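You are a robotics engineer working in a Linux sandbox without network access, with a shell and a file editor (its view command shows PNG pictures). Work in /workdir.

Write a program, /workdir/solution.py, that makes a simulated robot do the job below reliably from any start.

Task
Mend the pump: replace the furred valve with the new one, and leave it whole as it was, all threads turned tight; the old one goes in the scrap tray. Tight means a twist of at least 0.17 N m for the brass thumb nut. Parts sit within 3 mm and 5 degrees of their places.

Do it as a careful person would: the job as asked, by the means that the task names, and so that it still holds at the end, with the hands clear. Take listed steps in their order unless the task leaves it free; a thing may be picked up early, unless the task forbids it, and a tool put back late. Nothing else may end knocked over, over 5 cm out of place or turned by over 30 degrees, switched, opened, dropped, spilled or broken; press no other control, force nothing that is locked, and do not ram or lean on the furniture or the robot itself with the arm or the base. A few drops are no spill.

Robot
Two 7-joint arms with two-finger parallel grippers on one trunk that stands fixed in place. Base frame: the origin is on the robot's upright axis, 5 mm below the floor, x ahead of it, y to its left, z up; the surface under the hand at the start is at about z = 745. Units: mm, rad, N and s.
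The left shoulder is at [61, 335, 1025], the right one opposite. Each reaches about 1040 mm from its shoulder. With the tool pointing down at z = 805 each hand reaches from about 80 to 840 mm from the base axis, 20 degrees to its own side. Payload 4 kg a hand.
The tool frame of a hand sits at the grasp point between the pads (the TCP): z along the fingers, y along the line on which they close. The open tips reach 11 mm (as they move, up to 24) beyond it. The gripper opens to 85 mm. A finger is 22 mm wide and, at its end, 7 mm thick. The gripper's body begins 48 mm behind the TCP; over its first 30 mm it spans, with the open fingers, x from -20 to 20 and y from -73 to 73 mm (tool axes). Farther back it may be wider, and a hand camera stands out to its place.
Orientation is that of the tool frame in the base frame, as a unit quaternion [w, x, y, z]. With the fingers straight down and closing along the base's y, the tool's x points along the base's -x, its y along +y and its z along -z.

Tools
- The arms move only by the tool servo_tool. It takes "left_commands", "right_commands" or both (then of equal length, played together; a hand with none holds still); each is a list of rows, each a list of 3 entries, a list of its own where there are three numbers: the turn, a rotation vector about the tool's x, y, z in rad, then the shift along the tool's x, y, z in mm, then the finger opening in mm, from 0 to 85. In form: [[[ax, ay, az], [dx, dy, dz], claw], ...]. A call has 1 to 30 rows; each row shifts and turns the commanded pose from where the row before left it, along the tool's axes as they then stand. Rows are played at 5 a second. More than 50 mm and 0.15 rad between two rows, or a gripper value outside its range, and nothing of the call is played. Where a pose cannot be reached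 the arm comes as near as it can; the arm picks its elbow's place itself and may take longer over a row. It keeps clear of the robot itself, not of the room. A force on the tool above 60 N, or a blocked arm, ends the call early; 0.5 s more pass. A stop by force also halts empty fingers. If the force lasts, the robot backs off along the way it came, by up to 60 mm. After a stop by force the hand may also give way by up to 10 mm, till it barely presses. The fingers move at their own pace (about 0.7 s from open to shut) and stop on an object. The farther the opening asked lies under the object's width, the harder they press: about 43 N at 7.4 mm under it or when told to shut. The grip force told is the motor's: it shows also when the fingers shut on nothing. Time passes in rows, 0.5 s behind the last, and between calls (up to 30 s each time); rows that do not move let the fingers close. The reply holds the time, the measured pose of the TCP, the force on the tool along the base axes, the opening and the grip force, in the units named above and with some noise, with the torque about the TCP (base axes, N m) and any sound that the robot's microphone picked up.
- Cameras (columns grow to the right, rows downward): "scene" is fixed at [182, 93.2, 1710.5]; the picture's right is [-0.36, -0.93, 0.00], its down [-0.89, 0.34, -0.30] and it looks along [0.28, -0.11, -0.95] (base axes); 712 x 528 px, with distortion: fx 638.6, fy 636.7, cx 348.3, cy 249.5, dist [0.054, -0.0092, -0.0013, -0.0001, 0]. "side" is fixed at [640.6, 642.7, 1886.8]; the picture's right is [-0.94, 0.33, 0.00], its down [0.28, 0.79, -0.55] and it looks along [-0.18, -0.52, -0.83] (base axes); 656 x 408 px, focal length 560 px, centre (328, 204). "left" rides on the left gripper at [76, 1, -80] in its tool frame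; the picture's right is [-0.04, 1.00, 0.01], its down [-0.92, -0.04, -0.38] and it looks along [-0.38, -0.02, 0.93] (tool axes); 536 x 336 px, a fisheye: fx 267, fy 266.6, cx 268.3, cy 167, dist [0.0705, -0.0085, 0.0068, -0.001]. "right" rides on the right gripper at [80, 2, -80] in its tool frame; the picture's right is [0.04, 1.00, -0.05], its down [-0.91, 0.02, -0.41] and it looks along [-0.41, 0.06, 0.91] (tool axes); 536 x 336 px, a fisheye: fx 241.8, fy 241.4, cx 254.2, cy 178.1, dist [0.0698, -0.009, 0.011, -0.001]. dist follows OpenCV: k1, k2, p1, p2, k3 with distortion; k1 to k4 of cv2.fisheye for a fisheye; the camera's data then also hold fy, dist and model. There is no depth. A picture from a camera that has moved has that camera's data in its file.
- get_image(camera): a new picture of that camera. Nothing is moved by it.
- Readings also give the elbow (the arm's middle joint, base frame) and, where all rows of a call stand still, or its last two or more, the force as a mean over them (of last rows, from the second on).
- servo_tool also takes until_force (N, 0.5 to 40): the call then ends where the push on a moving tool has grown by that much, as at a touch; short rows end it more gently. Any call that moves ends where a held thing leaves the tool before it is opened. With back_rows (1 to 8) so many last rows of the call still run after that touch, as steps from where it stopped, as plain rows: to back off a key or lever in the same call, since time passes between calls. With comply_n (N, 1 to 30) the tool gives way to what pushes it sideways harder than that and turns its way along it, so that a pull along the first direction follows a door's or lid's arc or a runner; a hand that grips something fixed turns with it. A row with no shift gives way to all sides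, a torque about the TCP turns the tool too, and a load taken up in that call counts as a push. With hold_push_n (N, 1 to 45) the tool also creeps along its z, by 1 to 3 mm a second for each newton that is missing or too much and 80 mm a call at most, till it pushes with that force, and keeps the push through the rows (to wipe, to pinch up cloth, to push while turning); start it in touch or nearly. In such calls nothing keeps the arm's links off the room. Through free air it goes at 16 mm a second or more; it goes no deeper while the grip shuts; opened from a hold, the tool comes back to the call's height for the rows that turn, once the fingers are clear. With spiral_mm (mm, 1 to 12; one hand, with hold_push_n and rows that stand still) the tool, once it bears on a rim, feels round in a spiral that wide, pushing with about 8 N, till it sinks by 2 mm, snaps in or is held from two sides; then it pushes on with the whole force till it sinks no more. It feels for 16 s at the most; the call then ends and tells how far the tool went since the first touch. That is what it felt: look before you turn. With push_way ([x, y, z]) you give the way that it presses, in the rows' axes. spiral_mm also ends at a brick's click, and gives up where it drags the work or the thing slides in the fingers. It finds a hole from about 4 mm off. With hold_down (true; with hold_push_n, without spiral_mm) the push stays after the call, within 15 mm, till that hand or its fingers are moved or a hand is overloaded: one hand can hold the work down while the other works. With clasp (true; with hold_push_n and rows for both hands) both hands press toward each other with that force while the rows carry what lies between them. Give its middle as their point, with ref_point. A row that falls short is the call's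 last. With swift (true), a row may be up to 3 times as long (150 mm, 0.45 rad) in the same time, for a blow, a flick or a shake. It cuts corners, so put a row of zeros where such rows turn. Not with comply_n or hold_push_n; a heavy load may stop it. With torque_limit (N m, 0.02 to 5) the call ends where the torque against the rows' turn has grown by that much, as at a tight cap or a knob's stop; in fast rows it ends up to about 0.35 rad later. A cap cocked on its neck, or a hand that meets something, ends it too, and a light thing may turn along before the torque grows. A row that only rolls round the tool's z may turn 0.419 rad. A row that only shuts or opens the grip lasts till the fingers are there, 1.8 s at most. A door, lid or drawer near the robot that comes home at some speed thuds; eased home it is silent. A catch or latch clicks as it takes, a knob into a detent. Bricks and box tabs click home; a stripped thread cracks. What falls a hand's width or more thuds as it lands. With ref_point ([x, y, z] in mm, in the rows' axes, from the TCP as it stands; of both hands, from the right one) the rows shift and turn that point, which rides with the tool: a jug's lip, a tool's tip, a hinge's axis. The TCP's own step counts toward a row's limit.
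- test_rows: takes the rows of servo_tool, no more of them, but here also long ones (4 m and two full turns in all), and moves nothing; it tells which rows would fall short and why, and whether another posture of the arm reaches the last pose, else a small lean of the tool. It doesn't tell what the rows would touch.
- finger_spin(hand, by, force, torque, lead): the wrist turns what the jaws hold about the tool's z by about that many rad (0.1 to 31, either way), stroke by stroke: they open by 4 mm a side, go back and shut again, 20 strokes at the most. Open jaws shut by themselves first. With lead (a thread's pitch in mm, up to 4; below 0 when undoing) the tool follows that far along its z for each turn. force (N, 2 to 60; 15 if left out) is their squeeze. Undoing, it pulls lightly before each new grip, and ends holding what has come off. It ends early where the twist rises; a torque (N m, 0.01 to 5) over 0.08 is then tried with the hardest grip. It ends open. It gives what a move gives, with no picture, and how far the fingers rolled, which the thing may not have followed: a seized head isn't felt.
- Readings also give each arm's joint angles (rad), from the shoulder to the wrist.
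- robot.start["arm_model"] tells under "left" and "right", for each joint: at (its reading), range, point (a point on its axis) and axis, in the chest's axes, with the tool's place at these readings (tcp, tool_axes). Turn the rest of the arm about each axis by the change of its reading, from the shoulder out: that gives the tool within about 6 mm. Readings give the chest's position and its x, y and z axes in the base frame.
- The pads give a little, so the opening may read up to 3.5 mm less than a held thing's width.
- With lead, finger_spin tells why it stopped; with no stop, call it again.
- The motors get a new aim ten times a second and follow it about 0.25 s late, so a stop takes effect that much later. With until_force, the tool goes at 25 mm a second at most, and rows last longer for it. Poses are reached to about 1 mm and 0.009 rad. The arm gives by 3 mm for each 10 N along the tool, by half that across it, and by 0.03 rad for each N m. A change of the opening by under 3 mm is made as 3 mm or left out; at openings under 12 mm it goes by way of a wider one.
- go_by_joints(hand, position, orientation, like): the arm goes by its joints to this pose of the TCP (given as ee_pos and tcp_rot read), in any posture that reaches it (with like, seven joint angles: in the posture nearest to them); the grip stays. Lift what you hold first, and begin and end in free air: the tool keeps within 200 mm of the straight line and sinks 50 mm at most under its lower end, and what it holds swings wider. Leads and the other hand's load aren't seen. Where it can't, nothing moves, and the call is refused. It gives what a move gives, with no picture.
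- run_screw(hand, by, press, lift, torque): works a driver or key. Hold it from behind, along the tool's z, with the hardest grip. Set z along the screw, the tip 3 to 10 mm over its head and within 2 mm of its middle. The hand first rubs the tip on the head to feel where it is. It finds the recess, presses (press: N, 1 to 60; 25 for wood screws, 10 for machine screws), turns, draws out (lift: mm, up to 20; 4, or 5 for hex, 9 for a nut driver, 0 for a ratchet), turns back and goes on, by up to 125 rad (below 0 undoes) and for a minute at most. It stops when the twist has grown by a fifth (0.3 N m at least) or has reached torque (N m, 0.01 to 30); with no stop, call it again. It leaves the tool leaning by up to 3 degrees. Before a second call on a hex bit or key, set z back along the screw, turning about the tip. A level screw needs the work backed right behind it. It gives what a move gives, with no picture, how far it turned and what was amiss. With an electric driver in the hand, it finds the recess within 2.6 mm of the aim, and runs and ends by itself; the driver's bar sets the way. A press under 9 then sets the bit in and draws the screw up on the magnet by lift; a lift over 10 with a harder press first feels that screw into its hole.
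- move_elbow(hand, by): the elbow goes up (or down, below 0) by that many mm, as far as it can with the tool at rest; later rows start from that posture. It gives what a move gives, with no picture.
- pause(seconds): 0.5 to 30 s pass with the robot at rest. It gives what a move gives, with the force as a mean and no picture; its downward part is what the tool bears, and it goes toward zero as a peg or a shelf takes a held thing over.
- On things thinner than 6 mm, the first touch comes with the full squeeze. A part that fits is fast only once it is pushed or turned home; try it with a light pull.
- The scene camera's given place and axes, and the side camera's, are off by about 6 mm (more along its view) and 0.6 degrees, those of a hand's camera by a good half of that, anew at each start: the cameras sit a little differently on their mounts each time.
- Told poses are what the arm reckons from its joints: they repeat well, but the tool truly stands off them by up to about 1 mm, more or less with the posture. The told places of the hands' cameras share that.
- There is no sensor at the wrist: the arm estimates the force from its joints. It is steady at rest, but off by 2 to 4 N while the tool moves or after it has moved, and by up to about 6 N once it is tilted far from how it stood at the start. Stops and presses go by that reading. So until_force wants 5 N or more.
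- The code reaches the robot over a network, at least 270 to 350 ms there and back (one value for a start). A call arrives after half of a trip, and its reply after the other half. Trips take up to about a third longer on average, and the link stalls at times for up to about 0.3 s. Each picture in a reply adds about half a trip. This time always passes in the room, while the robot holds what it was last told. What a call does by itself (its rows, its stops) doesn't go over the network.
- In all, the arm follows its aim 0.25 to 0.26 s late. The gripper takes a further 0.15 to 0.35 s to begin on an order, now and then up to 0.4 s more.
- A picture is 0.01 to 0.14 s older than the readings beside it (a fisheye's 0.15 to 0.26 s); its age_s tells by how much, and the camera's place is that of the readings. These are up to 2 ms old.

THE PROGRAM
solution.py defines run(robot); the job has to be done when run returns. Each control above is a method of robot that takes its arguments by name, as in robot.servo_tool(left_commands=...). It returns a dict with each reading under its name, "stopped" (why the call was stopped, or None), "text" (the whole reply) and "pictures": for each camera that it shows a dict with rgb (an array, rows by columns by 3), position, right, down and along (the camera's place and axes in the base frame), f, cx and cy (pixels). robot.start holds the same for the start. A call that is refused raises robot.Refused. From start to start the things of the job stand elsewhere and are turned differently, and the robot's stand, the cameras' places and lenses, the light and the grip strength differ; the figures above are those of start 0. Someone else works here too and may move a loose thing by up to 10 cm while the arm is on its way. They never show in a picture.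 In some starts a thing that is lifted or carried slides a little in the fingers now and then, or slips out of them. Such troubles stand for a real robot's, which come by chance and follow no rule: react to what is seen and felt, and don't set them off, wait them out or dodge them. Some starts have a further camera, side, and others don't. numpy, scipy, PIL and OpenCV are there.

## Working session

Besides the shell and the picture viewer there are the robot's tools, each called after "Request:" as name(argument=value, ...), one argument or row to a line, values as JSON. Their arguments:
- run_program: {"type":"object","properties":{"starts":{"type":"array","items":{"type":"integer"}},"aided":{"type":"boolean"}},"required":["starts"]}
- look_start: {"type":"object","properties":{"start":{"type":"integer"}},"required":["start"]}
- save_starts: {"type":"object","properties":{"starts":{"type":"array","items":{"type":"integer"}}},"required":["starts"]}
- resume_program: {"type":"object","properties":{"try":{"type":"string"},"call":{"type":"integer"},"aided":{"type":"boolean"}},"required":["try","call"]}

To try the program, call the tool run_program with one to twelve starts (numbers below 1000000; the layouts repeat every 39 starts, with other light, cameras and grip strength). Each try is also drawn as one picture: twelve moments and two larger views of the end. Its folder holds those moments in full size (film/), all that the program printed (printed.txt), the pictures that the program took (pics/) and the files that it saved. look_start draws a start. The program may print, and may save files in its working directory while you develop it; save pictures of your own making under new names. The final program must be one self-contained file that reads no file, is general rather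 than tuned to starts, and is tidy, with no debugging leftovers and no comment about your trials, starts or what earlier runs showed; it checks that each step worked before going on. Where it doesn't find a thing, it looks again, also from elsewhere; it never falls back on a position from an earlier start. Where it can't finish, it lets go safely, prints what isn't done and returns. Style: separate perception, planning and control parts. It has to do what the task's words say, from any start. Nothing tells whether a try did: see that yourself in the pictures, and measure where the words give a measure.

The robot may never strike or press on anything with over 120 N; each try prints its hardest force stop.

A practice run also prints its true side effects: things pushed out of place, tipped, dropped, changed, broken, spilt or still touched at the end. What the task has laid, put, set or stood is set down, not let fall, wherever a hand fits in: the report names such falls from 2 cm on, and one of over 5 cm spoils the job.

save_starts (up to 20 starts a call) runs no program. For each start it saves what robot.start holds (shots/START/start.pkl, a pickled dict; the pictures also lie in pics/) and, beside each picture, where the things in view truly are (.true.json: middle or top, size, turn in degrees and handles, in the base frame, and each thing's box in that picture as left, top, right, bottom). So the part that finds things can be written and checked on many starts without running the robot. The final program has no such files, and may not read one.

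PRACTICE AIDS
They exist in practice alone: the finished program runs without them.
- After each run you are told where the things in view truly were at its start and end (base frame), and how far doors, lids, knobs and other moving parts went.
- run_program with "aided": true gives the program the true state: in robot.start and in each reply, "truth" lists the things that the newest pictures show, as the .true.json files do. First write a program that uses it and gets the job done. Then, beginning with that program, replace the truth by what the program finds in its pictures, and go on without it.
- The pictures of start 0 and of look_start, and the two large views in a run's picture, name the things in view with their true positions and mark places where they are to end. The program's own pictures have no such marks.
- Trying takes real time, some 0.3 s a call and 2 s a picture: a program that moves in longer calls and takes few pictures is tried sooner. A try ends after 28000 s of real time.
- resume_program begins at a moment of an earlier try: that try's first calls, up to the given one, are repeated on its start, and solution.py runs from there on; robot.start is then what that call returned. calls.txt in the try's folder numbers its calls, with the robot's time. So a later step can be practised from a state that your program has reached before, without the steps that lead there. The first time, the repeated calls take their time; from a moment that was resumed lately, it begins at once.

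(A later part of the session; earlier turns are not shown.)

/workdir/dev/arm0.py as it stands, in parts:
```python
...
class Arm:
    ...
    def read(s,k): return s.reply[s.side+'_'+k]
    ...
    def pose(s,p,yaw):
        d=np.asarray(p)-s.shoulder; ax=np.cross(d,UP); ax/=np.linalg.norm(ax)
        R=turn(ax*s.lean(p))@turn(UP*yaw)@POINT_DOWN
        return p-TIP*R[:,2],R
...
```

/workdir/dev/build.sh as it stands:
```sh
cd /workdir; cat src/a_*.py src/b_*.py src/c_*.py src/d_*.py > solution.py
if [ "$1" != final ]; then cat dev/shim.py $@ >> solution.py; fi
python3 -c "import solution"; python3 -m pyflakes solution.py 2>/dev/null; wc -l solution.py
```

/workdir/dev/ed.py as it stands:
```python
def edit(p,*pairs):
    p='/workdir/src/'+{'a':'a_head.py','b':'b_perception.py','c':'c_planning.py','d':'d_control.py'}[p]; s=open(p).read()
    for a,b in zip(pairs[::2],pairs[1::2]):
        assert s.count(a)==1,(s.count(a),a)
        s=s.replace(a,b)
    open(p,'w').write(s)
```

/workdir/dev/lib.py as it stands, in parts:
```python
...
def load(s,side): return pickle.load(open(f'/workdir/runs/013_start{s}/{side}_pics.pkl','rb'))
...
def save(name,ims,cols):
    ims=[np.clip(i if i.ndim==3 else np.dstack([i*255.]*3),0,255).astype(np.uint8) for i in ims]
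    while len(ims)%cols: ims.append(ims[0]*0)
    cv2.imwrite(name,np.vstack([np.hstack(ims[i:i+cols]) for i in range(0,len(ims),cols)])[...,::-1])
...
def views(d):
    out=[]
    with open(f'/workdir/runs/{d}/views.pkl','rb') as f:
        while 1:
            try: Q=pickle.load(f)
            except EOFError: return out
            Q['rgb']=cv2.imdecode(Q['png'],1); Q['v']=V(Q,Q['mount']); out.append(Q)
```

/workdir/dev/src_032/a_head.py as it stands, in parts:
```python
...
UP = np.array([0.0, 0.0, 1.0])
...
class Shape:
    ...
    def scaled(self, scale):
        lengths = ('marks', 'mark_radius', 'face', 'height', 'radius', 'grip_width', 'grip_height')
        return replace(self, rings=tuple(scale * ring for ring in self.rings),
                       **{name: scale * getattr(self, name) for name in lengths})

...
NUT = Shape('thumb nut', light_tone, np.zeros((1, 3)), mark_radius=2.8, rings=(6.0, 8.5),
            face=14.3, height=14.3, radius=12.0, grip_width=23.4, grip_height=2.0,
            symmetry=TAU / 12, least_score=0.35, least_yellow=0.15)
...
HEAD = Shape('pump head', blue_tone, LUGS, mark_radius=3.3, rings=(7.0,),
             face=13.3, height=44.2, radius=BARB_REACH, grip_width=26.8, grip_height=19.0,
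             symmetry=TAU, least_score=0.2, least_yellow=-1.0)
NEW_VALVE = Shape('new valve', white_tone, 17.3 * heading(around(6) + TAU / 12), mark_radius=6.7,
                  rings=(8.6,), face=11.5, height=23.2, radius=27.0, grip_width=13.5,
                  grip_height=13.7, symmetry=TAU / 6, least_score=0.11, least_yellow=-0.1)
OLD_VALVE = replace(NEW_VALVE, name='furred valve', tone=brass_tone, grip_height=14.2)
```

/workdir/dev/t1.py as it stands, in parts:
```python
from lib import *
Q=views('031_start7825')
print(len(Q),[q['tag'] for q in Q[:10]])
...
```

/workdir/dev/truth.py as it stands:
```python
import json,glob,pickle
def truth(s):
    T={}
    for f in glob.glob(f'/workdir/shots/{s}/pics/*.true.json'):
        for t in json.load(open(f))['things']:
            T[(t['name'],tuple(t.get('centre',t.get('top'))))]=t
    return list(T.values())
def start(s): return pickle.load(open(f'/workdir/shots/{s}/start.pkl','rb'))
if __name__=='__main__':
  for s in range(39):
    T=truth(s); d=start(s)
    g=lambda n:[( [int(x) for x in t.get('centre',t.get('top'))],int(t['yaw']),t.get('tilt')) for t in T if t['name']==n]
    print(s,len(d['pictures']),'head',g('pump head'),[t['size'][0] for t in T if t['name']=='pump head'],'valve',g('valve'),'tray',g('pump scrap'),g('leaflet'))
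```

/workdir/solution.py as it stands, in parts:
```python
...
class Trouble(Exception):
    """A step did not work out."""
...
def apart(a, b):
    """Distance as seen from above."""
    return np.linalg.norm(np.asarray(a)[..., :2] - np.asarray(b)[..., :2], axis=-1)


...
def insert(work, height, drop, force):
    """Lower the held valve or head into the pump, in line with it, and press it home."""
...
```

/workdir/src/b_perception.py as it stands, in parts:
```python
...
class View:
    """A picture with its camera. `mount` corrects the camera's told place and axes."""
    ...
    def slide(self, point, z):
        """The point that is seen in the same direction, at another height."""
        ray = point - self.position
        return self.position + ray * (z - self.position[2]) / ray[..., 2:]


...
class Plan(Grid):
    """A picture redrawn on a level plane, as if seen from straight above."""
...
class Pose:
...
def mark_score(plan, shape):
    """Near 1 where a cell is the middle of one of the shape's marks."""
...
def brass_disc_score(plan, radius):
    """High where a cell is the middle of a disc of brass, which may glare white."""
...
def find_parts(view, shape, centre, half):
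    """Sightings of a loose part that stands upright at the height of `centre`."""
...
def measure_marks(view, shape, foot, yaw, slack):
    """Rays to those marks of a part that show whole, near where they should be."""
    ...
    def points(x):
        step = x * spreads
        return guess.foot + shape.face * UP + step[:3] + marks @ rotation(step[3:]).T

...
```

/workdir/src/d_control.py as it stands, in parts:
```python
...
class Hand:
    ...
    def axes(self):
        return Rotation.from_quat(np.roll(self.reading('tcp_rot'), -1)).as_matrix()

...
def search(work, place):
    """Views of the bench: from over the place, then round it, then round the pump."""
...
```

```bash
cd /workdir/runs/033_start15622 && ls; ls pics | wc -l; ls pics | head -4; head -c 600 pics/$(ls pics | grep json | tail -1); echo; head -3 calls.txt | cut -c1-200; python3 - <<'E'
import json,glob
for f in sorted(glob.glob('pics/*.json')):
    if 'true' in f: continue
    j=json.load(open(f)); p=j.get('position')
    if p and p[2]<935: print(f,[round(x) for x in p])
E
```

```text
calls.txt
film
film.png
pics
printed.txt
solution.py
182
000_left.json
000_left.png
000_right.json
000_right.png
{"position": [448.8, -131.2, 1023.1], "right": [-0.9982, 0.0314, -0.0525], "down": [0.0072, 0.9124, 0.4093], "along": [0.0608, 0.4082, -0.9109], "f": 260.0, "cx": 256.0, "cy": 173.2, "fy": 259.6, "dist": [0.0236, 0.0079, 0.008, -0.0006], "model": "fisheye", "age_s": 0.189}
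1 7.0 s servo_tool
2 9.4 s servo_tool
3 18.2 s go_by_joints
pics/216_left.json [511, 264, 921]
pics/238_left.json [531, 26, 927]
pics/257_left.json [606, 234, 909]
pics/328_left.json [530, 297, 909]
pics/406_left.json [420, 4, 908]
pics/414_left.json [292, 108, 909]
pics/422_left.json [293, 107, 909]
pics/430_left.json [293, 108, 909]
pics/438_left.json [292, 108, 909]
pics/447_left.json [292, 107, 909]
pics/472_left.json [307, 204, 893]
pics/488_left.json [321, 264, 910]
```

View /workdir/runs/033_start15622/film.png

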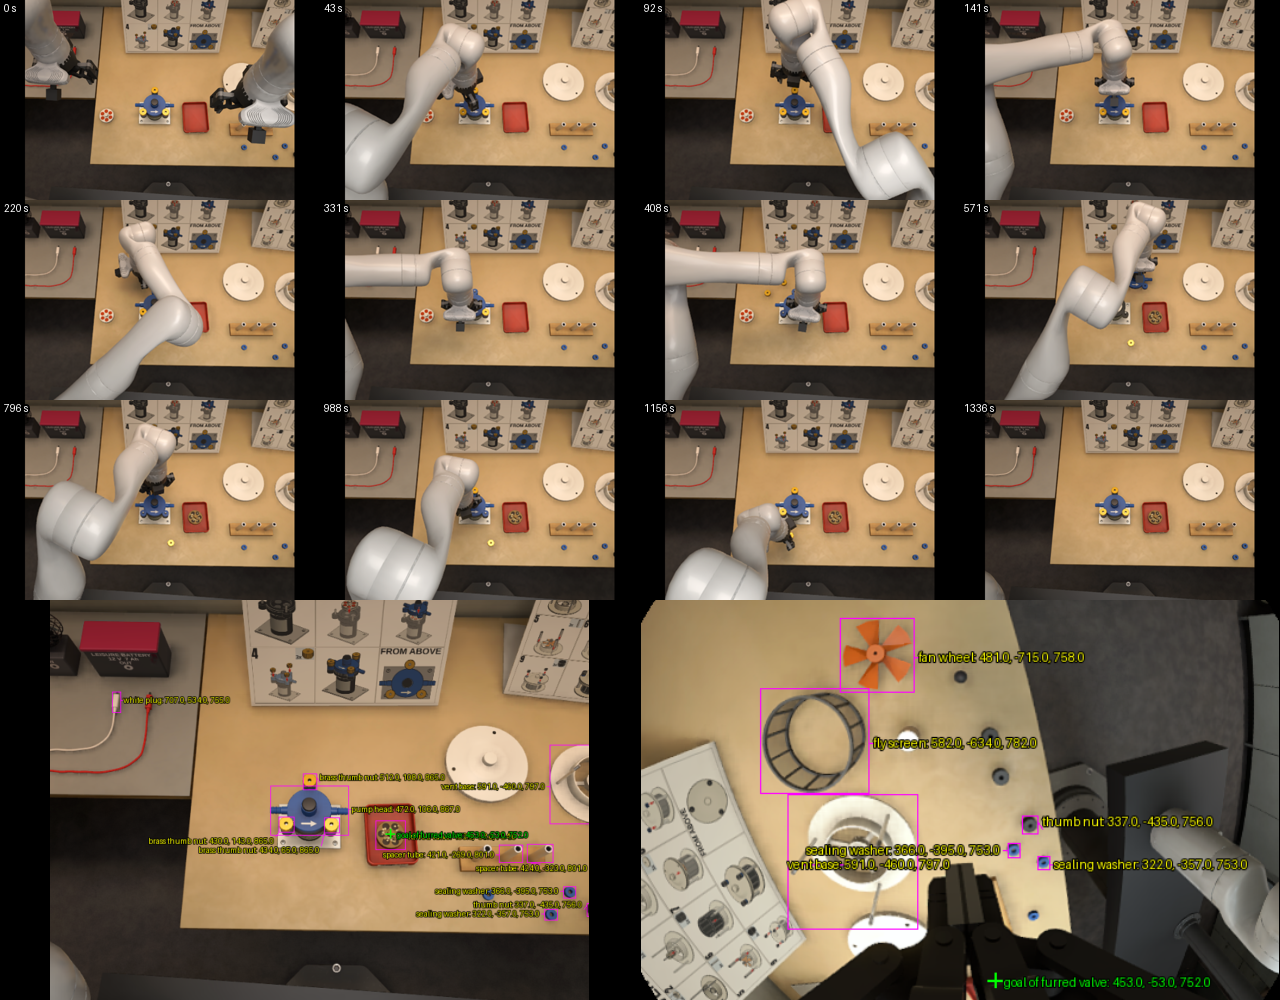

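```bash
cd /workdir/dev && cat > t10.py <<'E'
from lib import *
ims=[cv2.imread(f'/workdir/runs/033_start15622/pics/{n}_left.png')[...,::-1] for n in (406,414,422,447,472,488)]
save('a.png',ims,3)
E
python3 t10.py; sed -n 395,470p ../runs/033_start15622/calls.txt | awk '{printf "%s:%s:%s ", $1,$2,substr($4,1,1)}'; ls ../runs/033_start15622/pics | grep png | tail -32 | tr '\n' ' '
```

```text
395:1103.7:g 396:1105.3:s 397:1106.8:s 398:1108.0:s 399:1109.0:s 400:1110.1:s 401:1113.0:s 402:1113.3:g 403:1115.0:s 404:1115.3:g 405:1116.9:s 406:1117.2:g 407:1124.4:s 408:1128.2:s 409:1128.6:g 410:1130.5:s 411:1130.8:g 412:1138.1:s 413:1141.9:s 414:1142.2:g 415:1143.8:s 416:1144.1:g 417:1151.2:s 418:1156.0:s 419:1156.3:g 420:1157.9:s 421:1159.7:s 422:1161.3:s 423:1162.9:s 424:1166.5:s 425:1168.3:s 426:1171.1:s 427:1172.5:s 428:1175.7:s 429:1176.0:g 430:1177.7:s 431:1178.0:g 432:1179.5:s 433:1179.8:g 434:1182.4:s 435:1182.7:g 436:1184.2:s 437:1186.1:s 438:1187.5:s 439:1188.7:s 440:1192.4:s 441:1192.7:g 442:1195.7:s 443:1201.2:s 444:1202.4:s 445:1209.5:s 446:1215.0:s 447:1222.0:s 448:1227.5:s 449:1234.6:s 450:1241.9:s 451:1249.7:s 452:1254.8:s 453:1261.8:s 454:1266.8:s 455:1273.9:s 456:1279.0:s 457:1286.0:s 458:1291.2:s 459:1295.3:s 460:1296.5:s 461:1297.9:s 462:1299.3:s 463:1302.1:s 464:1303.3:s 465:1304.7:s 466:1306.1:s 467:1308.7:s 468:1310.0:s 469:1311.4:s 470:1312.8:s 418_left.png 420_left.png 422_left.png 424_left.png 426_left.png 428_left.png 430_left.png 432_left.png 434_left.png 436_left.png 438_left.png 441_left.png 443_left.png 445_left.png 447_left.png 454_left.png 456_left.png 458_left.png 461_left.png 463_left.png 466_left.png 468_left.png 472_left.png 482_left.png 484_left.png 486_left.png 488_left.png 494_left.png 530_left.png 532_left.png 534_left.png 536_left.png 
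```

View /workdir/dev/a.png

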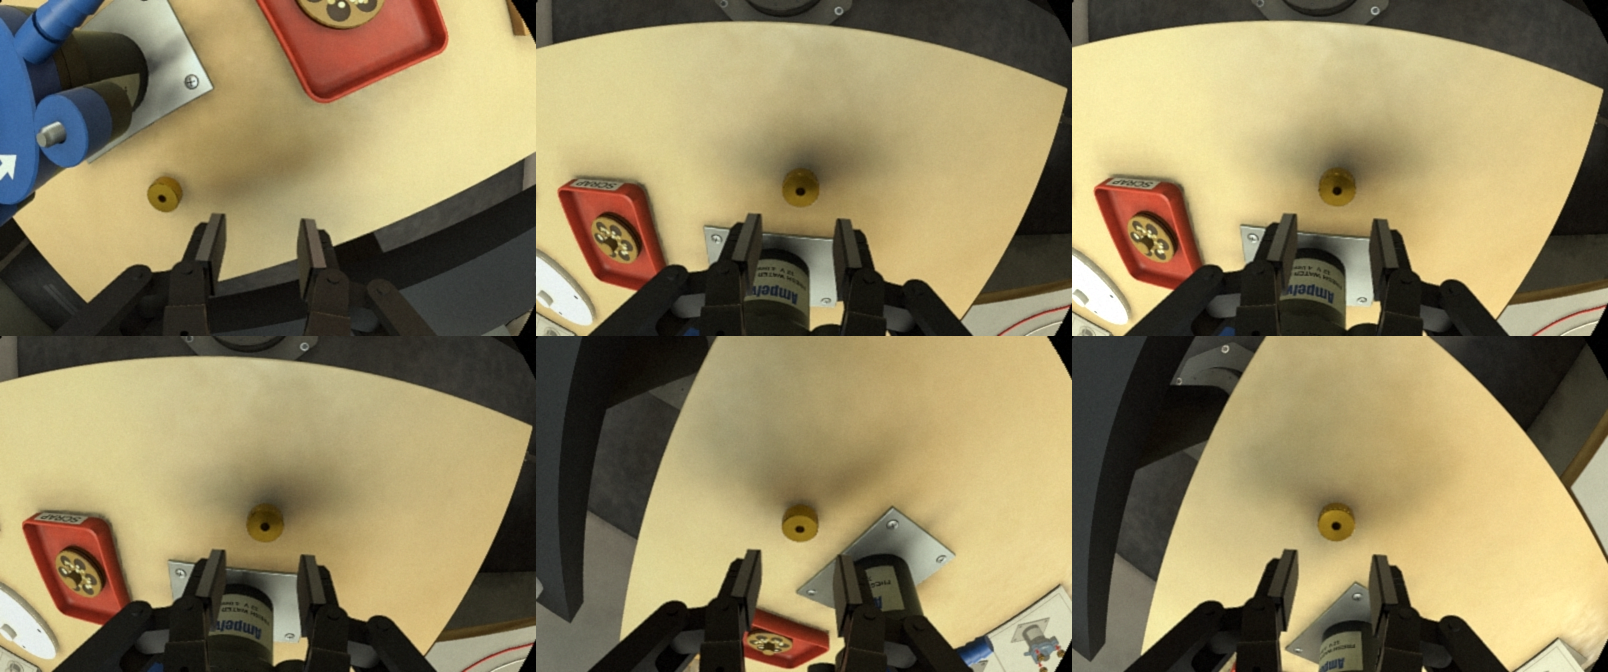

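```bash
cd /workdir/dev && cat > t11.py <<'E'
from lib import *
import json
sh=NUT.scaled(1.03)
for n in (414,422,430,438,447,472,488):
    b=f'/workdir/runs/033_start15622/pics/{n}_left'; P=json.load(open(b+'.json')); P['rgb']=cv2.imread(b+'.png')[...,::-1]; v=View(P)
    c=v.slide(v.position+v.axes@[0.02,0.08,1],748.5+sh.face)
    p=Plan(v,c,25,1.0); m=mark_score(p,sh); i=np.unravel_index(m.argmax(),m.shape); foot=p.points[i]-sh.face*UP
    print(n,foot,'mark %.2f disc %.2f'%(m[i],brass_disc_score(p,sh.radius)[i]),[round(x.score,2) for x in find_parts(v,sh,foot,5)],len(measure_marks(v,sh,foot,0,4)))
# margins of the same tests in all logged runs
import re
R={}
for f in sorted(glob.glob('/workdir/runs/03[12]_start*/views.pkl')+glob.glob('/workdir/runs/026_start*/views.pkl')):
    d=f.split('/')[-2]
    if d=='031_start7825': continue
    Q=views(d); L=open(f[:-9]+'log.txt').read().split('\n')
    for k,l in enumerate(L):
        m=re.search(r'fit (.*?) (\d+) rays.*Pose\(\[(.*?)\]',l); g=re.search(r'PIC (\d+) (pick_up|measure)',L[k-1])
        if m and g:
            S0={s.name:s for s in (NUT,HEAD,NEW_VALVE,OLD_VALVE)}[m[1]]
            for q in Q[int(g[1])-(g[2]=='measure'):int(g[1])+1]:
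                s=S0.scaled(q['pump']['scale']); x=find_parts(q['v'],replace(s,least_score=0.02),np.array(m[3].split(),float),5)
                R.setdefault((m[1],g[2],S0.least_score),[]).append(x[0].score if x else 0)
for k,v in R.items(): print(k,len(v),np.sort(v)[:8],np.median(v).round(2))
E
timeout 570 python3 t11.py
```

```text
414 [369.97 114.78 748.5 ] mark 0.33 disc 1.48 [] 1
422 [369.74 114.27 748.5 ] mark 0.32 disc 1.66 [] 1
430 [370.04 114.64 748.5 ] mark 0.34 disc 1.47 [] 1
438 [370.58 114.81 748.5 ] mark 0.34 disc 1.62 [] 1
447 [369.66 114.27 748.5 ] mark 0.34 disc 1.45 [] 1
472 [369.54 113.2  748.5 ] mark 0.62 disc 1.89 [0.62] 1
488 [365.61 200.11 748.5 ] mark 0.65 disc 1.91 [0.65] 1
('furred valve', 'measure', 0.11) 140 [0.2  0.2  0.2  0.21 0.22 0.22 0.23 0.23] 0.28
('new valve', 'measure', 0.11) 148 [0.38 0.38 0.38 0.39 0.39 0.39 0.39 0.39] 0.43
('new valve', 'pick_up', 0.11) 37 [0.4  0.41 0.42 0.42 0.42 0.42 0.42 0.43] 0.44
('pump head', 'measure', 0.2) 86 [0.28 0.31 0.32 0.32 0.33 0.34 0.34 0.34] 0.46
('pump head', 'pick_up', 0.2) 41 [0.41 0.41 0.43 0.45 0.45 0.46 0.46 0.47] 0.54
('thumb nut', 'measure', 0.35) 232 [0.47 0.47 0.48 0.48 0.5  0.52 0.52 0.52] 0.7
('thumb nut', 'pick_up', 0.35) 110 [0.37 0.38 0.4  0.44 0.47 0.48 0.48 0.49] 0.63
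```

```bash
cd /workdir && cp -r src dev/src_033 && python3 - <<'E'
import sys; sys.path.insert(0,'/workdir/dev')
from ed import edit
edit('d','''    if not any(apart(seen.foot, pose.foot) < 5 for seen in find_parts(view, shape, pose.foot, 5)):
        raise Trouble(f'the {shape.name} is no longer where it was')
    rays = measure_marks(view, shape, pose.foot, pose.yaw, 4)
''','''    rays = measure_marks(view, shape, pose.foot, pose.yaw, 4)
    if len(rays) < len(shape.marks) and not any(
            apart(seen.foot, pose.foot) < 5 for seen in find_parts(view, shape, pose.foot, 5)):
        raise Trouble(f'the {shape.name} is no longer where it was')
''')
E
sh dev/build.sh final; awk 'length>100{print FILENAME": "FNR}' solution.py; md5sum solution.py
```

```text
1825 solution.py
6502e779e8db1e0e223d0f5afb892aa8  solution.py
```

Request:
run_program(
  starts=[19526,19531,19535,19538,19517,19519,19520,19521,19523,19525,19532,19534],
)

```text
start 19526: the program ran to its end; ended at 2153 s after 869 calls; force stops 0; side effects: pump nut2 is still touched; picture: runs/034_start19526/film.png
truly, at the start (base frame, mm): valve middle [455.0, 149.0, 744.0], turned -24.0 degrees; pump head middle [468.0, -5.0, 842.0], turned -99.0 degrees; brass thumb nut middle [505.0, -11.0, 841.0], turned -99.0 degrees; brass thumb nut middle [436.0, 37.0, 841.0], turned -99.0 degrees; brass thumb nut middle [425.0, -35.0, 842.0], turned -32.0 degrees; pump scrap top [446.0, -165.0, 736.0], turned -85.0 degrees; spacer tube middle [343.0, -260.0, 780.0], turned -90.0 degrees; spacer tube middle [342.0, -310.0, 780.0], turned -90.0 degrees; scrap tray middle [446.0, -165.0, 745.0], turned -85.0 degrees; spacer tube middle [342.0, -359.0, 780.0], turned -90.0 degrees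; red plug middle [775.0, 296.0, 739.0], turned -99.0 degrees; spacer holder middle [342.0, -310.0, 745.0], turned -90.0 degrees; vent dome middle [498.0, -344.0, 753.0], turned -67.0 degrees
truly, at the end (base frame, mm): valve middle [459.0, -3.0, 827.0], turned -40.0 degrees; pump head middle [467.0, -5.0, 842.0], turned -99.0 degrees; brass thumb nut middle [505.0, -11.0, 841.0], turned -29.0 degrees; brass thumb nut middle [436.0, 37.0, 841.0], turned -67.0 degrees; brass thumb nut middle [102.0, -58.0, 147.0], turned -95.0 degrees; furred valve middle [447.0, -162.0, 748.0], turned -99.0 degrees; pump scrap top [446.0, -165.0, 736.0], turned -85.0 degrees; vent base middle [430.0, -617.0, 781.0], turned -82.0 degrees; fly screen middle [422.0, -785.0, 767.0], turned -76.0 degrees; spacer tube middle [342.0, -364.0, 780.0], turned -106.0 degrees; sealing washer middle [256.0, -488.0, 736.0], turned -131.0 degrees; thumb nut middle [215.0, -554.0, 740.0], turned -73.0 degrees; leaflet middle [744.0, -581.0, 870.0], turned -101.0 degrees; sealing washer middle [266.0, -435.0, 736.0], turned -67.0 degrees; spacer tube middle [343.0, -315.0, 780.0], turned -91.0 degrees; vent dome middle [498.0, -344.0, 753.0], turned -67.0 degrees
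Setback: the thumb nut slipped out of the fingers.
Setback: the thumb nut slipped out of the fingers.
Setback: the fingers missed the thumb nut.
Setback: the thumb nut is not to be seen.
Setback: the thumb nut is not to be seen.
Setback: the thumb nut is not to be seen.
Setback: the thumb nut is not to be seen.
Setback: the thumb nut is not to be seen.
Setback: the thumb nut is not to be seen.
Setback: the thumb nut is not to be seen.
Setback: the thumb nut is not to be seen.
Not done: screw on thumb nut 3.

start 19531: the program ran to its end; ended at 1240 s after 397 calls; force stops 0; side effects: none; picture: runs/034_start19531/film.png
truly, at the start (base frame, mm): valve middle [456.0, 195.0, 743.0], turned 70.0 degrees; pump head middle [431.0, 27.0, 842.0], turned -85.0 degrees; brass thumb nut middle [468.0, 30.0, 841.0], turned -168.0 degrees; brass thumb nut middle [390.0, 61.0, 841.0], turned -85.0 degrees; brass thumb nut middle [396.0, -12.0, 841.0], turned -85.0 degrees; pump scrap top [425.0, -143.0, 736.0], turned -85.0 degrees; spacer tube middle [404.0, -253.0, 778.0], turned -91.0 degrees; scrap tray middle [425.0, -143.0, 744.0], turned -85.0 degrees; spacer tube middle [404.0, -300.0, 778.0], turned -91.0 degrees; spacer tube middle [403.0, -347.0, 778.0], turned -91.0 degrees; vent dome middle [551.0, -279.0, 751.0], turned -87.0 degrees; spacer holder middle [404.0, -300.0, 744.0], turned -91.0 degrees; leaflet middle [761.0, 34.0, 868.0], turned -86.0 degrees; sealing washer middle [288.0, -327.0, 736.0], turned -48.0 degrees
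truly, at the end (base frame, mm): valve middle [422.0, 26.0, 826.0], turned 94.0 degrees; pump head middle [430.0, 27.0, 842.0], turned -85.0 degrees; brass thumb nut middle [468.0, 30.0, 841.0], turned -8.0 degrees; brass thumb nut middle [390.0, 61.0, 841.0], turned 9.0 degrees; brass thumb nut middle [396.0, -12.0, 841.0], turned 30.0 degrees; furred valve middle [425.0, -144.0, 747.0], turned -85.0 degrees; pump scrap top [425.0, -143.0, 736.0], turned -85.0 degrees; thumb nut middle [382.0, -567.0, 740.0], turned -114.0 degrees; vent base middle [523.0, -519.0, 781.0], turned -122.0 degrees; sealing washer middle [312.0, -489.0, 736.0], turned -72.0 degrees; spacer tube middle [403.0, -347.0, 778.0], turned -91.0 degrees; fan wheel middle [461.0, -794.0, 743.0], turned -85.0 degrees; spacer tube middle [404.0, -300.0, 778.0], turned -91.0 degrees; sealing washer middle [329.0, -370.0, 736.0], turned -121.0 degrees; white plug middle [655.0, 461.0, 739.0], turned -85.0 degrees; fly screen middle [628.0, -794.0, 768.0], turned -63.0 degrees
Setback: the fingers missed the thumb nut.
The pump is mended.

start 19535: the program ran to its end; ended at 1074 s after 352 calls; force stops 0; side effects: none; picture: runs/034_start19535/film.png
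truly, at the start (base frame, mm): valve middle [486.0, 137.0, 746.0], turned -95.0 degrees; pump head middle [398.0, 9.0, 844.0], turned -90.0 degrees; brass thumb nut middle [435.0, 8.0, 844.0], turned 172.0 degrees; brass thumb nut middle [360.0, 45.0, 843.0], turned -90.0 degrees; brass thumb nut middle [360.0, -27.0, 844.0], turned 137.0 degrees; pump scrap top [396.0, -144.0, 739.0], turned -80.0 degrees; vent dome middle [517.0, -331.0, 756.0], turned -21.0 degrees; spacer tube middle [336.0, -308.0, 780.0], turned -103.0 degrees; scrap tray middle [396.0, -144.0, 747.0], turned -80.0 degrees; spacer tube middle [326.0, -353.0, 780.0], turned -103.0 degrees; red plug middle [657.0, 352.0, 741.0], turned -90.0 degrees; leaflet middle [698.0, 15.0, 863.0], turned -84.0 degrees; spacer tube middle [316.0, -398.0, 780.0], turned -103.0 degrees; spacer holder middle [326.0, -353.0, 747.0], turned -103.0 degrees; white plug middle [658.0, 422.0, 741.0], turned -90.0 degrees; sealing washer middle [242.0, -338.0, 739.0], turned -42.0 degrees
truly, at the end (base frame, mm): valve middle [389.0, 9.0, 828.0], turned -90.0 degrees; pump head middle [397.0, 9.0, 844.0], turned -90.0 degrees; brass thumb nut middle [435.0, 8.0, 843.0], turned 127.0 degrees; brass thumb nut middle [360.0, 45.0, 843.0], turned 90.0 degrees; brass thumb nut middle [360.0, -27.0, 843.0], turned 67.0 degrees; furred valve middle [394.0, -145.0, 750.0], turned -90.0 degrees; pump scrap top [396.0, -144.0, 739.0], turned -80.0 degrees; vent base middle [472.0, -561.0, 784.0], turned -64.0 degrees; fly screen middle [473.0, -734.0, 772.0], turned -43.0 degrees; spacer tube middle [316.0, -398.0, 780.0], turned -103.0 degrees; sealing washer middle [296.0, -470.0, 739.0], turned -137.0 degrees;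 spacer tube middle [326.0, -353.0, 780.0], turned -103.0 degrees; thumb nut middle [220.0, -529.0, 742.0], turned -121.0 degrees; leaflet middle [736.0, -562.0, 863.0], turned -92.0 degrees; fan wheel middle [357.0, -812.0, 746.0], turned -90.0 degrees; spacer tube middle [336.0, -308.0, 780.0], turned -103.0 degrees
The pump is mended.

start 19538: the program ran to its end; ended at 1098 s after 361 calls; force stops 0; side effects: none; picture: runs/034_start19538/film.png
truly, at the start (base frame, mm): valve middle [333.0, 75.0, 752.0], turned 161.0 degrees; pump head middle [455.0, 17.0, 853.0], turned -92.0 degrees; brass thumb nut middle [494.0, 16.0, 851.0], turned -92.0 degrees; brass thumb nut middle [418.0, 56.0, 851.0], turned -2.0 degrees; brass thumb nut middle [416.0, -19.0, 852.0], turned 149.0 degrees; pump scrap top [575.0, -14.0, 744.0], turned 75.0 degrees; spacer tube middle [370.0, -302.0, 792.0], turned -61.0 degrees; spacer tube middle [396.0, -349.0, 792.0], turned -61.0 degrees; scrap tray middle [575.0, -14.0, 752.0], turned 75.0 degrees; spacer tube middle [422.0, -396.0, 792.0], turned -61.0 degrees; spacer holder middle [396.0, -349.0, 754.0], turned -61.0 degrees; vent dome middle [576.0, -319.0, 759.0], turned -84.0 degrees; sealing washer middle [321.0, -363.0, 744.0], turned -122.0 degrees
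truly, at the end (base frame, mm): valve middle [446.0, 17.0, 836.0], turned 148.0 degrees; pump head middle [456.0, 17.0, 853.0], turned -92.0 degrees; brass thumb nut middle [494.0, 16.0, 851.0], turned 68.0 degrees; brass thumb nut middle [418.0, 56.0, 851.0], turned 147.0 degrees; brass thumb nut middle [416.0, -19.0, 851.0], turned -10.0 degrees; furred valve middle [576.0, -12.0, 755.0], turned -91.0 degrees; pump scrap top [575.0, -14.0, 744.0], turned 75.0 degrees; spacer tube middle [422.0, -396.0, 792.0], turned -61.0 degrees; vent base middle [512.0, -517.0, 789.0], turned -92.0 degrees; thumb nut middle [333.0, -516.0, 748.0], turned -37.0 degrees; spacer tube middle [396.0, -349.0, 792.0], turned -61.0 degrees; sealing washer middle [271.0, -499.0, 744.0], turned -50.0 degrees; fly screen middle [594.0, -738.0, 774.0], turned -62.0 degrees; fan wheel middle [398.0, -803.0, 750.0], turned -92.0 degrees; sealing washer middle [281.0, -409.0, 744.0], turned -91.0 degrees; spacer tube middle [370.0, -302.0, 792.0], turned -61.0 degrees
The pump is mended.

start 19517: the program ran to its end; ended at 1120 s after 359 calls; force stops 0; side effects: none; picture: runs/034_start19517/film.png
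truly, at the start (base frame, mm): valve middle [494.0, 126.0, 757.0], turned 166.0 degrees; pump head middle [579.0, 2.0, 857.0], turned -76.0 degrees; brass thumb nut middle [616.0, 11.0, 856.0], turned 178.0 degrees; brass thumb nut middle [534.0, 30.0, 856.0], turned -76.0 degrees; brass thumb nut middle [551.0, -43.0, 856.0], turned -76.0 degrees; pump scrap top [572.0, -159.0, 750.0], turned 146.0 degrees; leaflet middle [817.0, 68.0, 887.0], turned -77.0 degrees; spacer tube middle [603.0, -304.0, 796.0], turned -76.0 degrees; red plug middle [749.0, 398.0, 752.0], turned -76.0 degrees; scrap tray middle [572.0, -159.0, 758.0], turned 146.0 degrees; spacer tube middle [615.0, -354.0, 796.0], turned -76.0 degrees; sealing washer middle [533.0, -338.0, 750.0], turned -55.0 degrees
truly, at the end (base frame, mm): valve middle [571.0, 1.0, 841.0], turned 164.0 degrees; pump head middle [580.0, 3.0, 857.0], turned -76.0 degrees; brass thumb nut middle [616.0, 11.0, 856.0], turned -87.0 degrees; brass thumb nut middle [534.0, 30.0, 856.0], turned -161.0 degrees; brass thumb nut middle [551.0, -43.0, 856.0], turned -170.0 degrees; furred valve middle [572.0, -158.0, 761.0], turned -76.0 degrees; pump scrap top [572.0, -159.0, 750.0], turned 146.0 degrees; sealing washer middle [529.0, -538.0, 750.0], turned -66.0 degrees; thumb nut middle [611.0, -552.0, 753.0], turned -96.0 degrees; spacer tube middle [627.0, -405.0, 796.0], turned -76.0 degrees; sealing washer middle [524.0, -390.0, 750.0], turned -77.0 degrees; spacer tube middle [615.0, -354.0, 796.0], turned -76.0 degrees; sealing washer middle [533.0, -338.0, 750.0], turned -55.0 degrees; spacer tube middle [603.0, -304.0, 796.0], turned -76.0 degrees; spacer holder middle [615.0, -354.0, 759.0], turned -76.0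 degrees
The pump is mended.

start 19519: the program ran to its end; ended at 1157 s after 387 calls; force stops 0; side effects: none; picture: runs/034_start19519/film.png
truly, at the start (base frame, mm): valve middle [404.0, -8.0, 749.0], turned -1.0 degrees; pump head middle [468.0, -162.0, 852.0], turned -104.0 degrees; brass thumb nut middle [507.0, -171.0, 851.0], turned -58.0 degrees; brass thumb nut middle [439.0, -116.0, 851.0], turned -138.0 degrees; brass thumb nut middle [421.0, -190.0, 851.0], turned -95.0 degrees; pump scrap top [573.0, -195.0, 741.0], turned -128.0 degrees; spacer tube middle [347.0, -433.0, 787.0], turned -117.0 degrees; spacer tube middle [323.0, -479.0, 787.0], turned -117.0 degrees; vent dome middle [484.0, -476.0, 758.0], turned -67.0 degrees; spacer tube middle [300.0, -524.0, 787.0], turned -117.0 degrees; spacer holder middle [323.0, -479.0, 751.0], turned -117.0 degrees; scrap tray middle [573.0, -195.0, 749.0], turned -128.0 degrees; sealing washer middle [222.0, -451.0, 741.0], turned -91.0 degrees; red plug middle [800.0, 112.0, 744.0], turned -104.0 degrees; leaflet middle [798.0, -226.0, 860.0], turned -106.0 degrees; sealing washer middle [203.0, -541.0, 741.0], turned -99.0 degrees
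truly, at the end (base frame, mm): valve middle [460.0, -159.0, 835.0], turned 16.0 degrees; pump head middle [468.0, -162.0, 852.0], turned -104.0 degrees; brass thumb nut middle [507.0, -171.0, 850.0], turned -119.0 degrees; brass thumb nut middle [439.0, -116.0, 850.0], turned 155.0 degrees; brass thumb nut middle [421.0, -190.0, 850.0], turned 79.0 degrees; furred valve middle [573.0, -195.0, 753.0], turned -134.0 degrees; pump scrap top [573.0, -195.0, 741.0], turned -128.0 degrees; spacer tube middle [300.0, -524.0, 787.0], turned -117.0 degrees; spacer tube middle [323.0, -479.0, 787.0], turned -117.0 degrees; spacer tube middle [347.0, -433.0, 787.0], turned -117.0 degrees; vent dome middle [484.0, -476.0, 758.0], turned -67.0 degrees; vent base middle [417.0, -723.0, 786.0], turned -49.0 degrees; spacer holder middle [323.0, -479.0, 751.0], turned -117.0 degrees; sealing washer middle [246.0, -643.0, 741.0], turned -60.0 degrees; leaflet middle [638.0, -781.0, 860.0], turned -98.0 degrees; sealing washer middle [203.0, -541.0, 741.0], turned -99.0 degrees
Setback: the thumb nut has not caught its thread.
The pump is mended.

start 19520: the program ran to its end; ended at 706 s after 264 calls; force stops 0; side effects: none; picture: runs/034_start19520/film.png
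truly, at the start (base frame, mm): valve middle [628.0, 159.0, 746.0], turned 141.0 degrees; pump head middle [673.0, 1.0, 851.0], turned -57.0 degrees; brass thumb nut middle [706.0, 23.0, 850.0], turned -143.0 degrees; brass thumb nut middle [618.0, 11.0, 849.0], turned -57.0 degrees; brass thumb nut middle [661.0, -54.0, 851.0], turned 110.0 degrees; pump scrap top [706.0, -160.0, 738.0], turned 97.0 degrees; spacer tube middle [700.0, -309.0, 782.0], turned -15.0 degrees; scrap tray middle [706.0, -160.0, 746.0], turned 97.0 degrees
truly, at the end (base frame, mm): valve middle [664.0, -5.0, 834.0], turned 123.0 degrees; pump head middle [918.0, -124.0, 757.0], turned -20.0 degrees; brass thumb nut middle [721.0, 118.0, 741.0], turned -162.0 degrees; brass thumb nut middle [542.0, -63.0, 741.0], turned -123.0 degrees; brass thumb nut middle [575.0, -127.0, 741.0], turned 163.0 degrees; furred valve middle [708.0, -161.0, 750.0], turned -57.0 degrees; pump scrap top [706.0, -160.0, 738.0], turned 97.0 degrees; white plug middle [658.0, 489.0, 740.0], turned -57.0 degrees; red plug middle [697.0, 430.0, 740.0], turned -57.0 degrees
Setback: there is no free place on the bench.
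Setback: there is no free place on the bench.
Setback: there is no free place on the bench.
Setback: there is no free place on the bench.
Setback: there is no free place on the bench.
Setback: there is no free place on the bench.
Setback: there is no free place on the bench.
Setback: there is no free place on the bench.
Setback: there is no free place on the bench.
Setback: there is no free place on the bench.
Setback: there is no free place on the bench.
Setback: there is no free place on the bench.
Setback: there is no free place on the bench.
Setback: there is no free place on the bench.
Setback: there is no free place on the bench.
Setback: there is no free place on the bench.
Setback: there is no free place on the bench.
Setback: there is no free place on the bench.
Setback: there is no free place on the bench.
Setback: there is no free place on the bench.
Setback: the right arm falls short of its aim.
Not done: fit the pump head; screw on thumb nut 1; screw on thumb nut 2; screw on thumb nut 3; see that the furred valve is still in the tray.

start 19521: the program ran to its end; ended at 1157 s after 372 calls; force stops 0; side effects: none; picture: runs/034_start19521/film.png
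truly, at the start (base frame, mm): valve middle [316.0, -3.0, 746.0], turned -86.0 degrees; pump head middle [449.0, 99.0, 849.0], turned -79.0 degrees; brass thumb nut middle [488.0, 107.0, 848.0], turned -79.0 degrees; brass thumb nut middle [403.0, 130.0, 848.0], turned -79.0 degrees; brass thumb nut middle [418.0, 54.0, 848.0], turned 120.0 degrees; pump scrap top [322.0, 122.0, 738.0], turned -148.0 degrees; spacer tube middle [404.0, -183.0, 781.0], turned -52.0 degrees; spacer tube middle [434.0, -222.0, 781.0], turned -52.0 degrees; spacer tube middle [464.0, -260.0, 781.0], turned -52.0 degrees; spacer holder middle [434.0, -222.0, 746.0], turned -52.0 degrees; vent dome middle [572.0, -174.0, 753.0], turned -48.0 degrees; sealing washer middle [346.0, -289.0, 738.0], turned -98.0 degrees; sealing washer middle [356.0, -362.0, 738.0], turned -104.0 degrees; scrap tray middle [322.0, 122.0, 746.0], turned -148.0 degrees; red plug middle [637.0, 486.0, 740.0], turned -79.0 degrees; sealing washer middle [419.0, -406.0, 738.0], turned -37.0 degrees
truly, at the end (base frame, mm): valve middle [440.0, 97.0, 833.0], turned -79.0 degrees; pump head middle [449.0, 99.0, 849.0], turned -79.0 degrees; brass thumb nut middle [488.0, 107.0, 848.0], turned 103.0 degrees; brass thumb nut middle [403.0, 130.0, 848.0], turned 152.0 degrees; brass thumb nut middle [418.0, 54.0, 848.0], turned -5.0 degrees; furred valve middle [323.0, 120.0, 749.0], turned -159.0 degrees; pump scrap top [322.0, 122.0, 738.0], turned -148.0 degrees; thumb nut middle [464.0, -491.0, 741.0], turned -129.0 degrees; sealing washer middle [419.0, -406.0, 738.0], turned -37.0 degrees; fan wheel middle [570.0, -714.0, 744.0], turned -79.0 degrees; white plug middle [623.0, 555.0, 740.0], turned -79.0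 degrees; vent base middle [614.0, -448.0, 782.0], turned -55.0 degrees; red plug middle [637.0, 486.0, 740.0], turned -79.0 degrees; sealing washer middle [356.0, -362.0, 738.0], turned -104.0 degrees; spacer tube middle [464.0, -260.0, 781.0], turned -52.0 degrees; fly screen middle [732.0, -652.0, 768.0], turned -59.0 degrees
The pump is mended.

start 19523: the program ran to its end; ended at 1181 s after 389 calls; force stops 0; side effects: none; picture: runs/034_start19523/film.png
truly, at the start (base frame, mm): valve middle [389.0, -12.0, 755.0], turned -95.0 degrees; pump head middle [506.0, -21.0, 858.0], turned -57.0 degrees; brass thumb nut middle [539.0, 0.0, 856.0], turned -57.0 degrees; brass thumb nut middle [452.0, -11.0, 856.0], turned -57.0 degrees; brass thumb nut middle [494.0, -75.0, 858.0], turned -15.0 degrees; pump scrap top [594.0, 97.0, 747.0], turned -92.0 degrees; spacer tube middle [639.0, -335.0, 788.0], turned -35.0 degrees
truly, at the end (base frame, mm): valve middle [498.0, -26.0, 841.0], turned -117.0 degrees; pump head middle [506.0, -21.0, 858.0], turned -57.0 degrees; brass thumb nut middle [539.0, 0.0, 856.0], turned -171.0 degrees; brass thumb nut middle [452.0, -11.0, 856.0], turned -171.0 degrees; brass thumb nut middle [494.0, -75.0, 856.0], turned 54.0 degrees; furred valve middle [597.0, 97.0, 759.0], turned -57.0 degrees; pump scrap top [594.0, 97.0, 747.0], turned -92.0 degrees; white plug middle [494.0, 467.0, 749.0], turned -57.0 degrees; red plug middle [532.0, 408.0, 749.0], turned -57.0 degrees; sealing washer middle [641.0, -520.0, 747.0], turned -38.0 degrees; sealing washer middle [600.0, -409.0, 747.0], turned -24.0 degrees; sealing washer middle [664.0, -469.0, 747.0], turned -72.0 degrees; spacer tube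 middle [639.0, -335.0, 788.0], turned -35.0 degrees; spacer tube middle [677.0, -361.0, 788.0], turned -35.0 degrees; spacer tube middle [715.0, -387.0, 788.0], turned -35.0 degrees
Setback: the pump head has slid in the fingers.
The pump is mended.

start 19525: the program ran to its end; ended at 1140 s after 397 calls; force stops 0; side effects: none; picture: runs/034_start19525/film.png
truly, at the start (base frame, mm): valve middle [528.0, 55.0, 742.0], turned -21.0 degrees; pump head middle [483.0, -78.0, 845.0], turned -96.0 degrees; brass thumb nut middle [522.0, -82.0, 844.0], turned -96.0 degrees; brass thumb nut middle [447.0, -36.0, 844.0], turned -177.0 degrees; brass thumb nut middle [440.0, -112.0, 844.0], turned -96.0 degrees; pump scrap top [595.0, -89.0, 734.0], turned -107.0 degrees; spacer tube middle [355.0, -425.0, 776.0], turned -67.0 degrees; scrap tray middle [595.0, -89.0, 742.0], turned -107.0 degrees; sealing washer middle [291.0, -376.0, 734.0], turned -87.0 degrees; spacer tube middle [374.0, -469.0, 776.0], turned -67.0 degrees; leaflet middle [779.0, -184.0, 873.0], turned -95.0 degrees; vent dome middle [511.0, -460.0, 751.0], turned -106.0 degrees; spacer tube middle [393.0, -513.0, 776.0], turned -67.0 degrees; spacer holder middle [374.0, -469.0, 743.0], turned -67.0 degrees
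truly, at the end (base frame, mm): valve middle [474.0, -77.0, 829.0], turned -36.0 degrees; pump head middle [483.0, -78.0, 845.0], turned -96.0 degrees; brass thumb nut middle [522.0, -82.0, 844.0], turned 82.0 degrees; brass thumb nut middle [447.0, -36.0, 844.0], turned 48.0 degrees; brass thumb nut middle [440.0, -112.0, 844.0], turned -74.0 degrees; furred valve middle [597.0, -86.0, 745.0], turned -115.0 degrees; pump scrap top [595.0, -89.0, 734.0], turned -107.0 degrees; spacer tube middle [393.0, -513.0, 776.0], turned -67.0 degrees; spacer tube middle [374.0, -469.0, 776.0], turned -67.0 degrees; spacer tube middle [355.0, -425.0, 776.0], turned -67.0 degrees; vent base middle [467.0, -685.0, 779.0], turned -64.0 degrees; thumb nut middle [316.0, -571.0, 738.0], turned -139.0 degrees; vent dome middle [511.0, -460.0, 751.0], turned -106.0 degrees; spacer holder middle [374.0, -469.0, 743.0], turned -67.0 degrees; sealing washer middle [324.0, -519.0, 734.0], turned -72.0 degrees; sealing washer middle [275.0, -500.0, 734.0], turned -142.0 degrees
Setback: the thumb nut slipped out of the fingers.
Setback: the thumb nut lay upside down.
The pump is mended.

start 19532: the program ran to its end; ended at 1055 s after 364 calls; force stops 0; side effects: none; picture: runs/034_start19532/film.png
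truly, at the start (base frame, mm): valve middle [596.0, 24.0, 751.0], turned 28.0 degrees; pump head middle [487.0, 45.0, 855.0], turned -76.0 degrees; brass thumb nut middle [525.0, 54.0, 854.0], turned 85.0 degrees; brass thumb nut middle [439.0, 73.0, 854.0], turned -76.0 degrees; brass thumb nut middle [458.0, -3.0, 854.0], turned -76.0 degrees; pump scrap top [458.0, -98.0, 743.0], turned 70.0 degrees; spacer tube middle [527.0, -244.0, 787.0], turned -95.0 degrees; spacer tube middle [523.0, -294.0, 787.0], turned -95.0 degrees; scrap tray middle [458.0, -98.0, 751.0], turned 70.0 degrees; spacer tube middle [518.0, -344.0, 787.0], turned -95.0 degrees; spacer holder middle [523.0, -294.0, 752.0], turned -95.0 degrees; sealing washer middle [399.0, -319.0, 743.0], turned -30.0 degrees
truly, at the end (base frame, mm): valve middle [478.0, 42.0, 839.0], turned 44.0 degrees; pump head middle [487.0, 45.0, 855.0], turned -76.0 degrees; brass thumb nut middle [525.0, 54.0, 854.0], turned -67.0 degrees; brass thumb nut middle [439.0, 73.0, 854.0], turned 64.0 degrees; brass thumb nut middle [458.0, -3.0, 854.0], turned 125.0 degrees; furred valve middle [460.0, -99.0, 755.0], turned -76.0 degrees; pump scrap top [458.0, -98.0, 743.0], turned 70.0 degrees; thumb nut middle [472.0, -578.0, 746.0], turned -87.0 degrees; sealing washer middle [424.0, -421.0, 743.0], turned -67.0 degrees; sealing washer middle [512.0, -442.0, 743.0], turned -84.0 degrees; spacer tube middle [518.0, -344.0, 787.0], turned -95.0 degrees; vent base middle [636.0, -528.0, 787.0], turned -98.0 degrees; white plug middle [634.0, 510.0, 745.0], turned -76.0 degrees; spacer tube middle [523.0, -294.0, 787.0], turned -95.0 degrees; red plug middle [651.0, 442.0, 745.0], turned -76.0 degrees; sealing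 washer middle [399.0, -319.0, 743.0], turned -30.0 degrees
The pump is mended.

start 19534: the program ran to its end; ended at 1168 s after 393 calls; force stops 0; side effects: none; picture: runs/034_start19534/film.png
truly, at the start (base frame, mm): valve middle [383.0, 11.0, 744.0], turned 170.0 degrees; pump head middle [460.0, -144.0, 844.0], turned -99.0 degrees; brass thumb nut middle [498.0, -150.0, 844.0], turned -8.0 degrees; brass thumb nut middle [428.0, -101.0, 843.0], turned -99.0 degrees; brass thumb nut middle [417.0, -174.0, 844.0], turned 173.0 degrees; pump scrap top [585.0, -120.0, 736.0], turned -109.0 degrees; spacer tube middle [400.0, -446.0, 778.0], turned -127.0 degrees; spacer tube middle [372.0, -484.0, 778.0], turned -127.0 degrees; spacer tube middle [344.0, -522.0, 778.0], turned -127.0 degrees; vent dome middle [529.0, -478.0, 751.0], turned -100.0 degrees; spacer holder middle [372.0, -484.0, 745.0], turned -127.0 degrees; sealing washer middle [278.0, -469.0, 737.0], turned -55.0 degrees; sealing washer middle [305.0, -589.0, 737.0], turned -79.0 degrees; sealing washer middle [243.0, -580.0, 737.0], turned -133.0 degrees
truly, at the end (base frame, mm): valve middle [451.0, -142.0, 828.0], turned 141.0 degrees; pump head middle [460.0, -144.0, 844.0], turned -99.0 degrees; brass thumb nut middle [498.0, -150.0, 843.0], turned 106.0 degrees; brass thumb nut middle [428.0, -101.0, 843.0], turned -60.0 degrees; brass thumb nut middle [417.0, -174.0, 843.0], turned -28.0 degrees; furred valve middle [586.0, -121.0, 748.0], turned -99.0 degrees; pump scrap top [585.0, -120.0, 736.0], turned -109.0 degrees; spacer tube middle [344.0, -522.0, 778.0], turned -127.0 degrees; spacer tube middle [372.0, -484.0, 778.0], turned -127.0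 degrees; spacer tube middle [400.0, -446.0, 778.0], turned -127.0 degrees; spacer holder middle [372.0, -484.0, 745.0], turned -127.0 degrees; vent dome middle [529.0, -478.0, 751.0], turned -100.0 degrees; sealing washer middle [305.0, -589.0, 737.0], turned -79.0 degrees; vent base middle [428.0, -723.0, 781.0], turned -132.0 degrees; sealing washer middle [243.0, -580.0, 737.0], turned -133.0 degrees; sealing washer middle [278.0, -469.0, 737.0], turned -55.0 degrees
The pump is mended.
```

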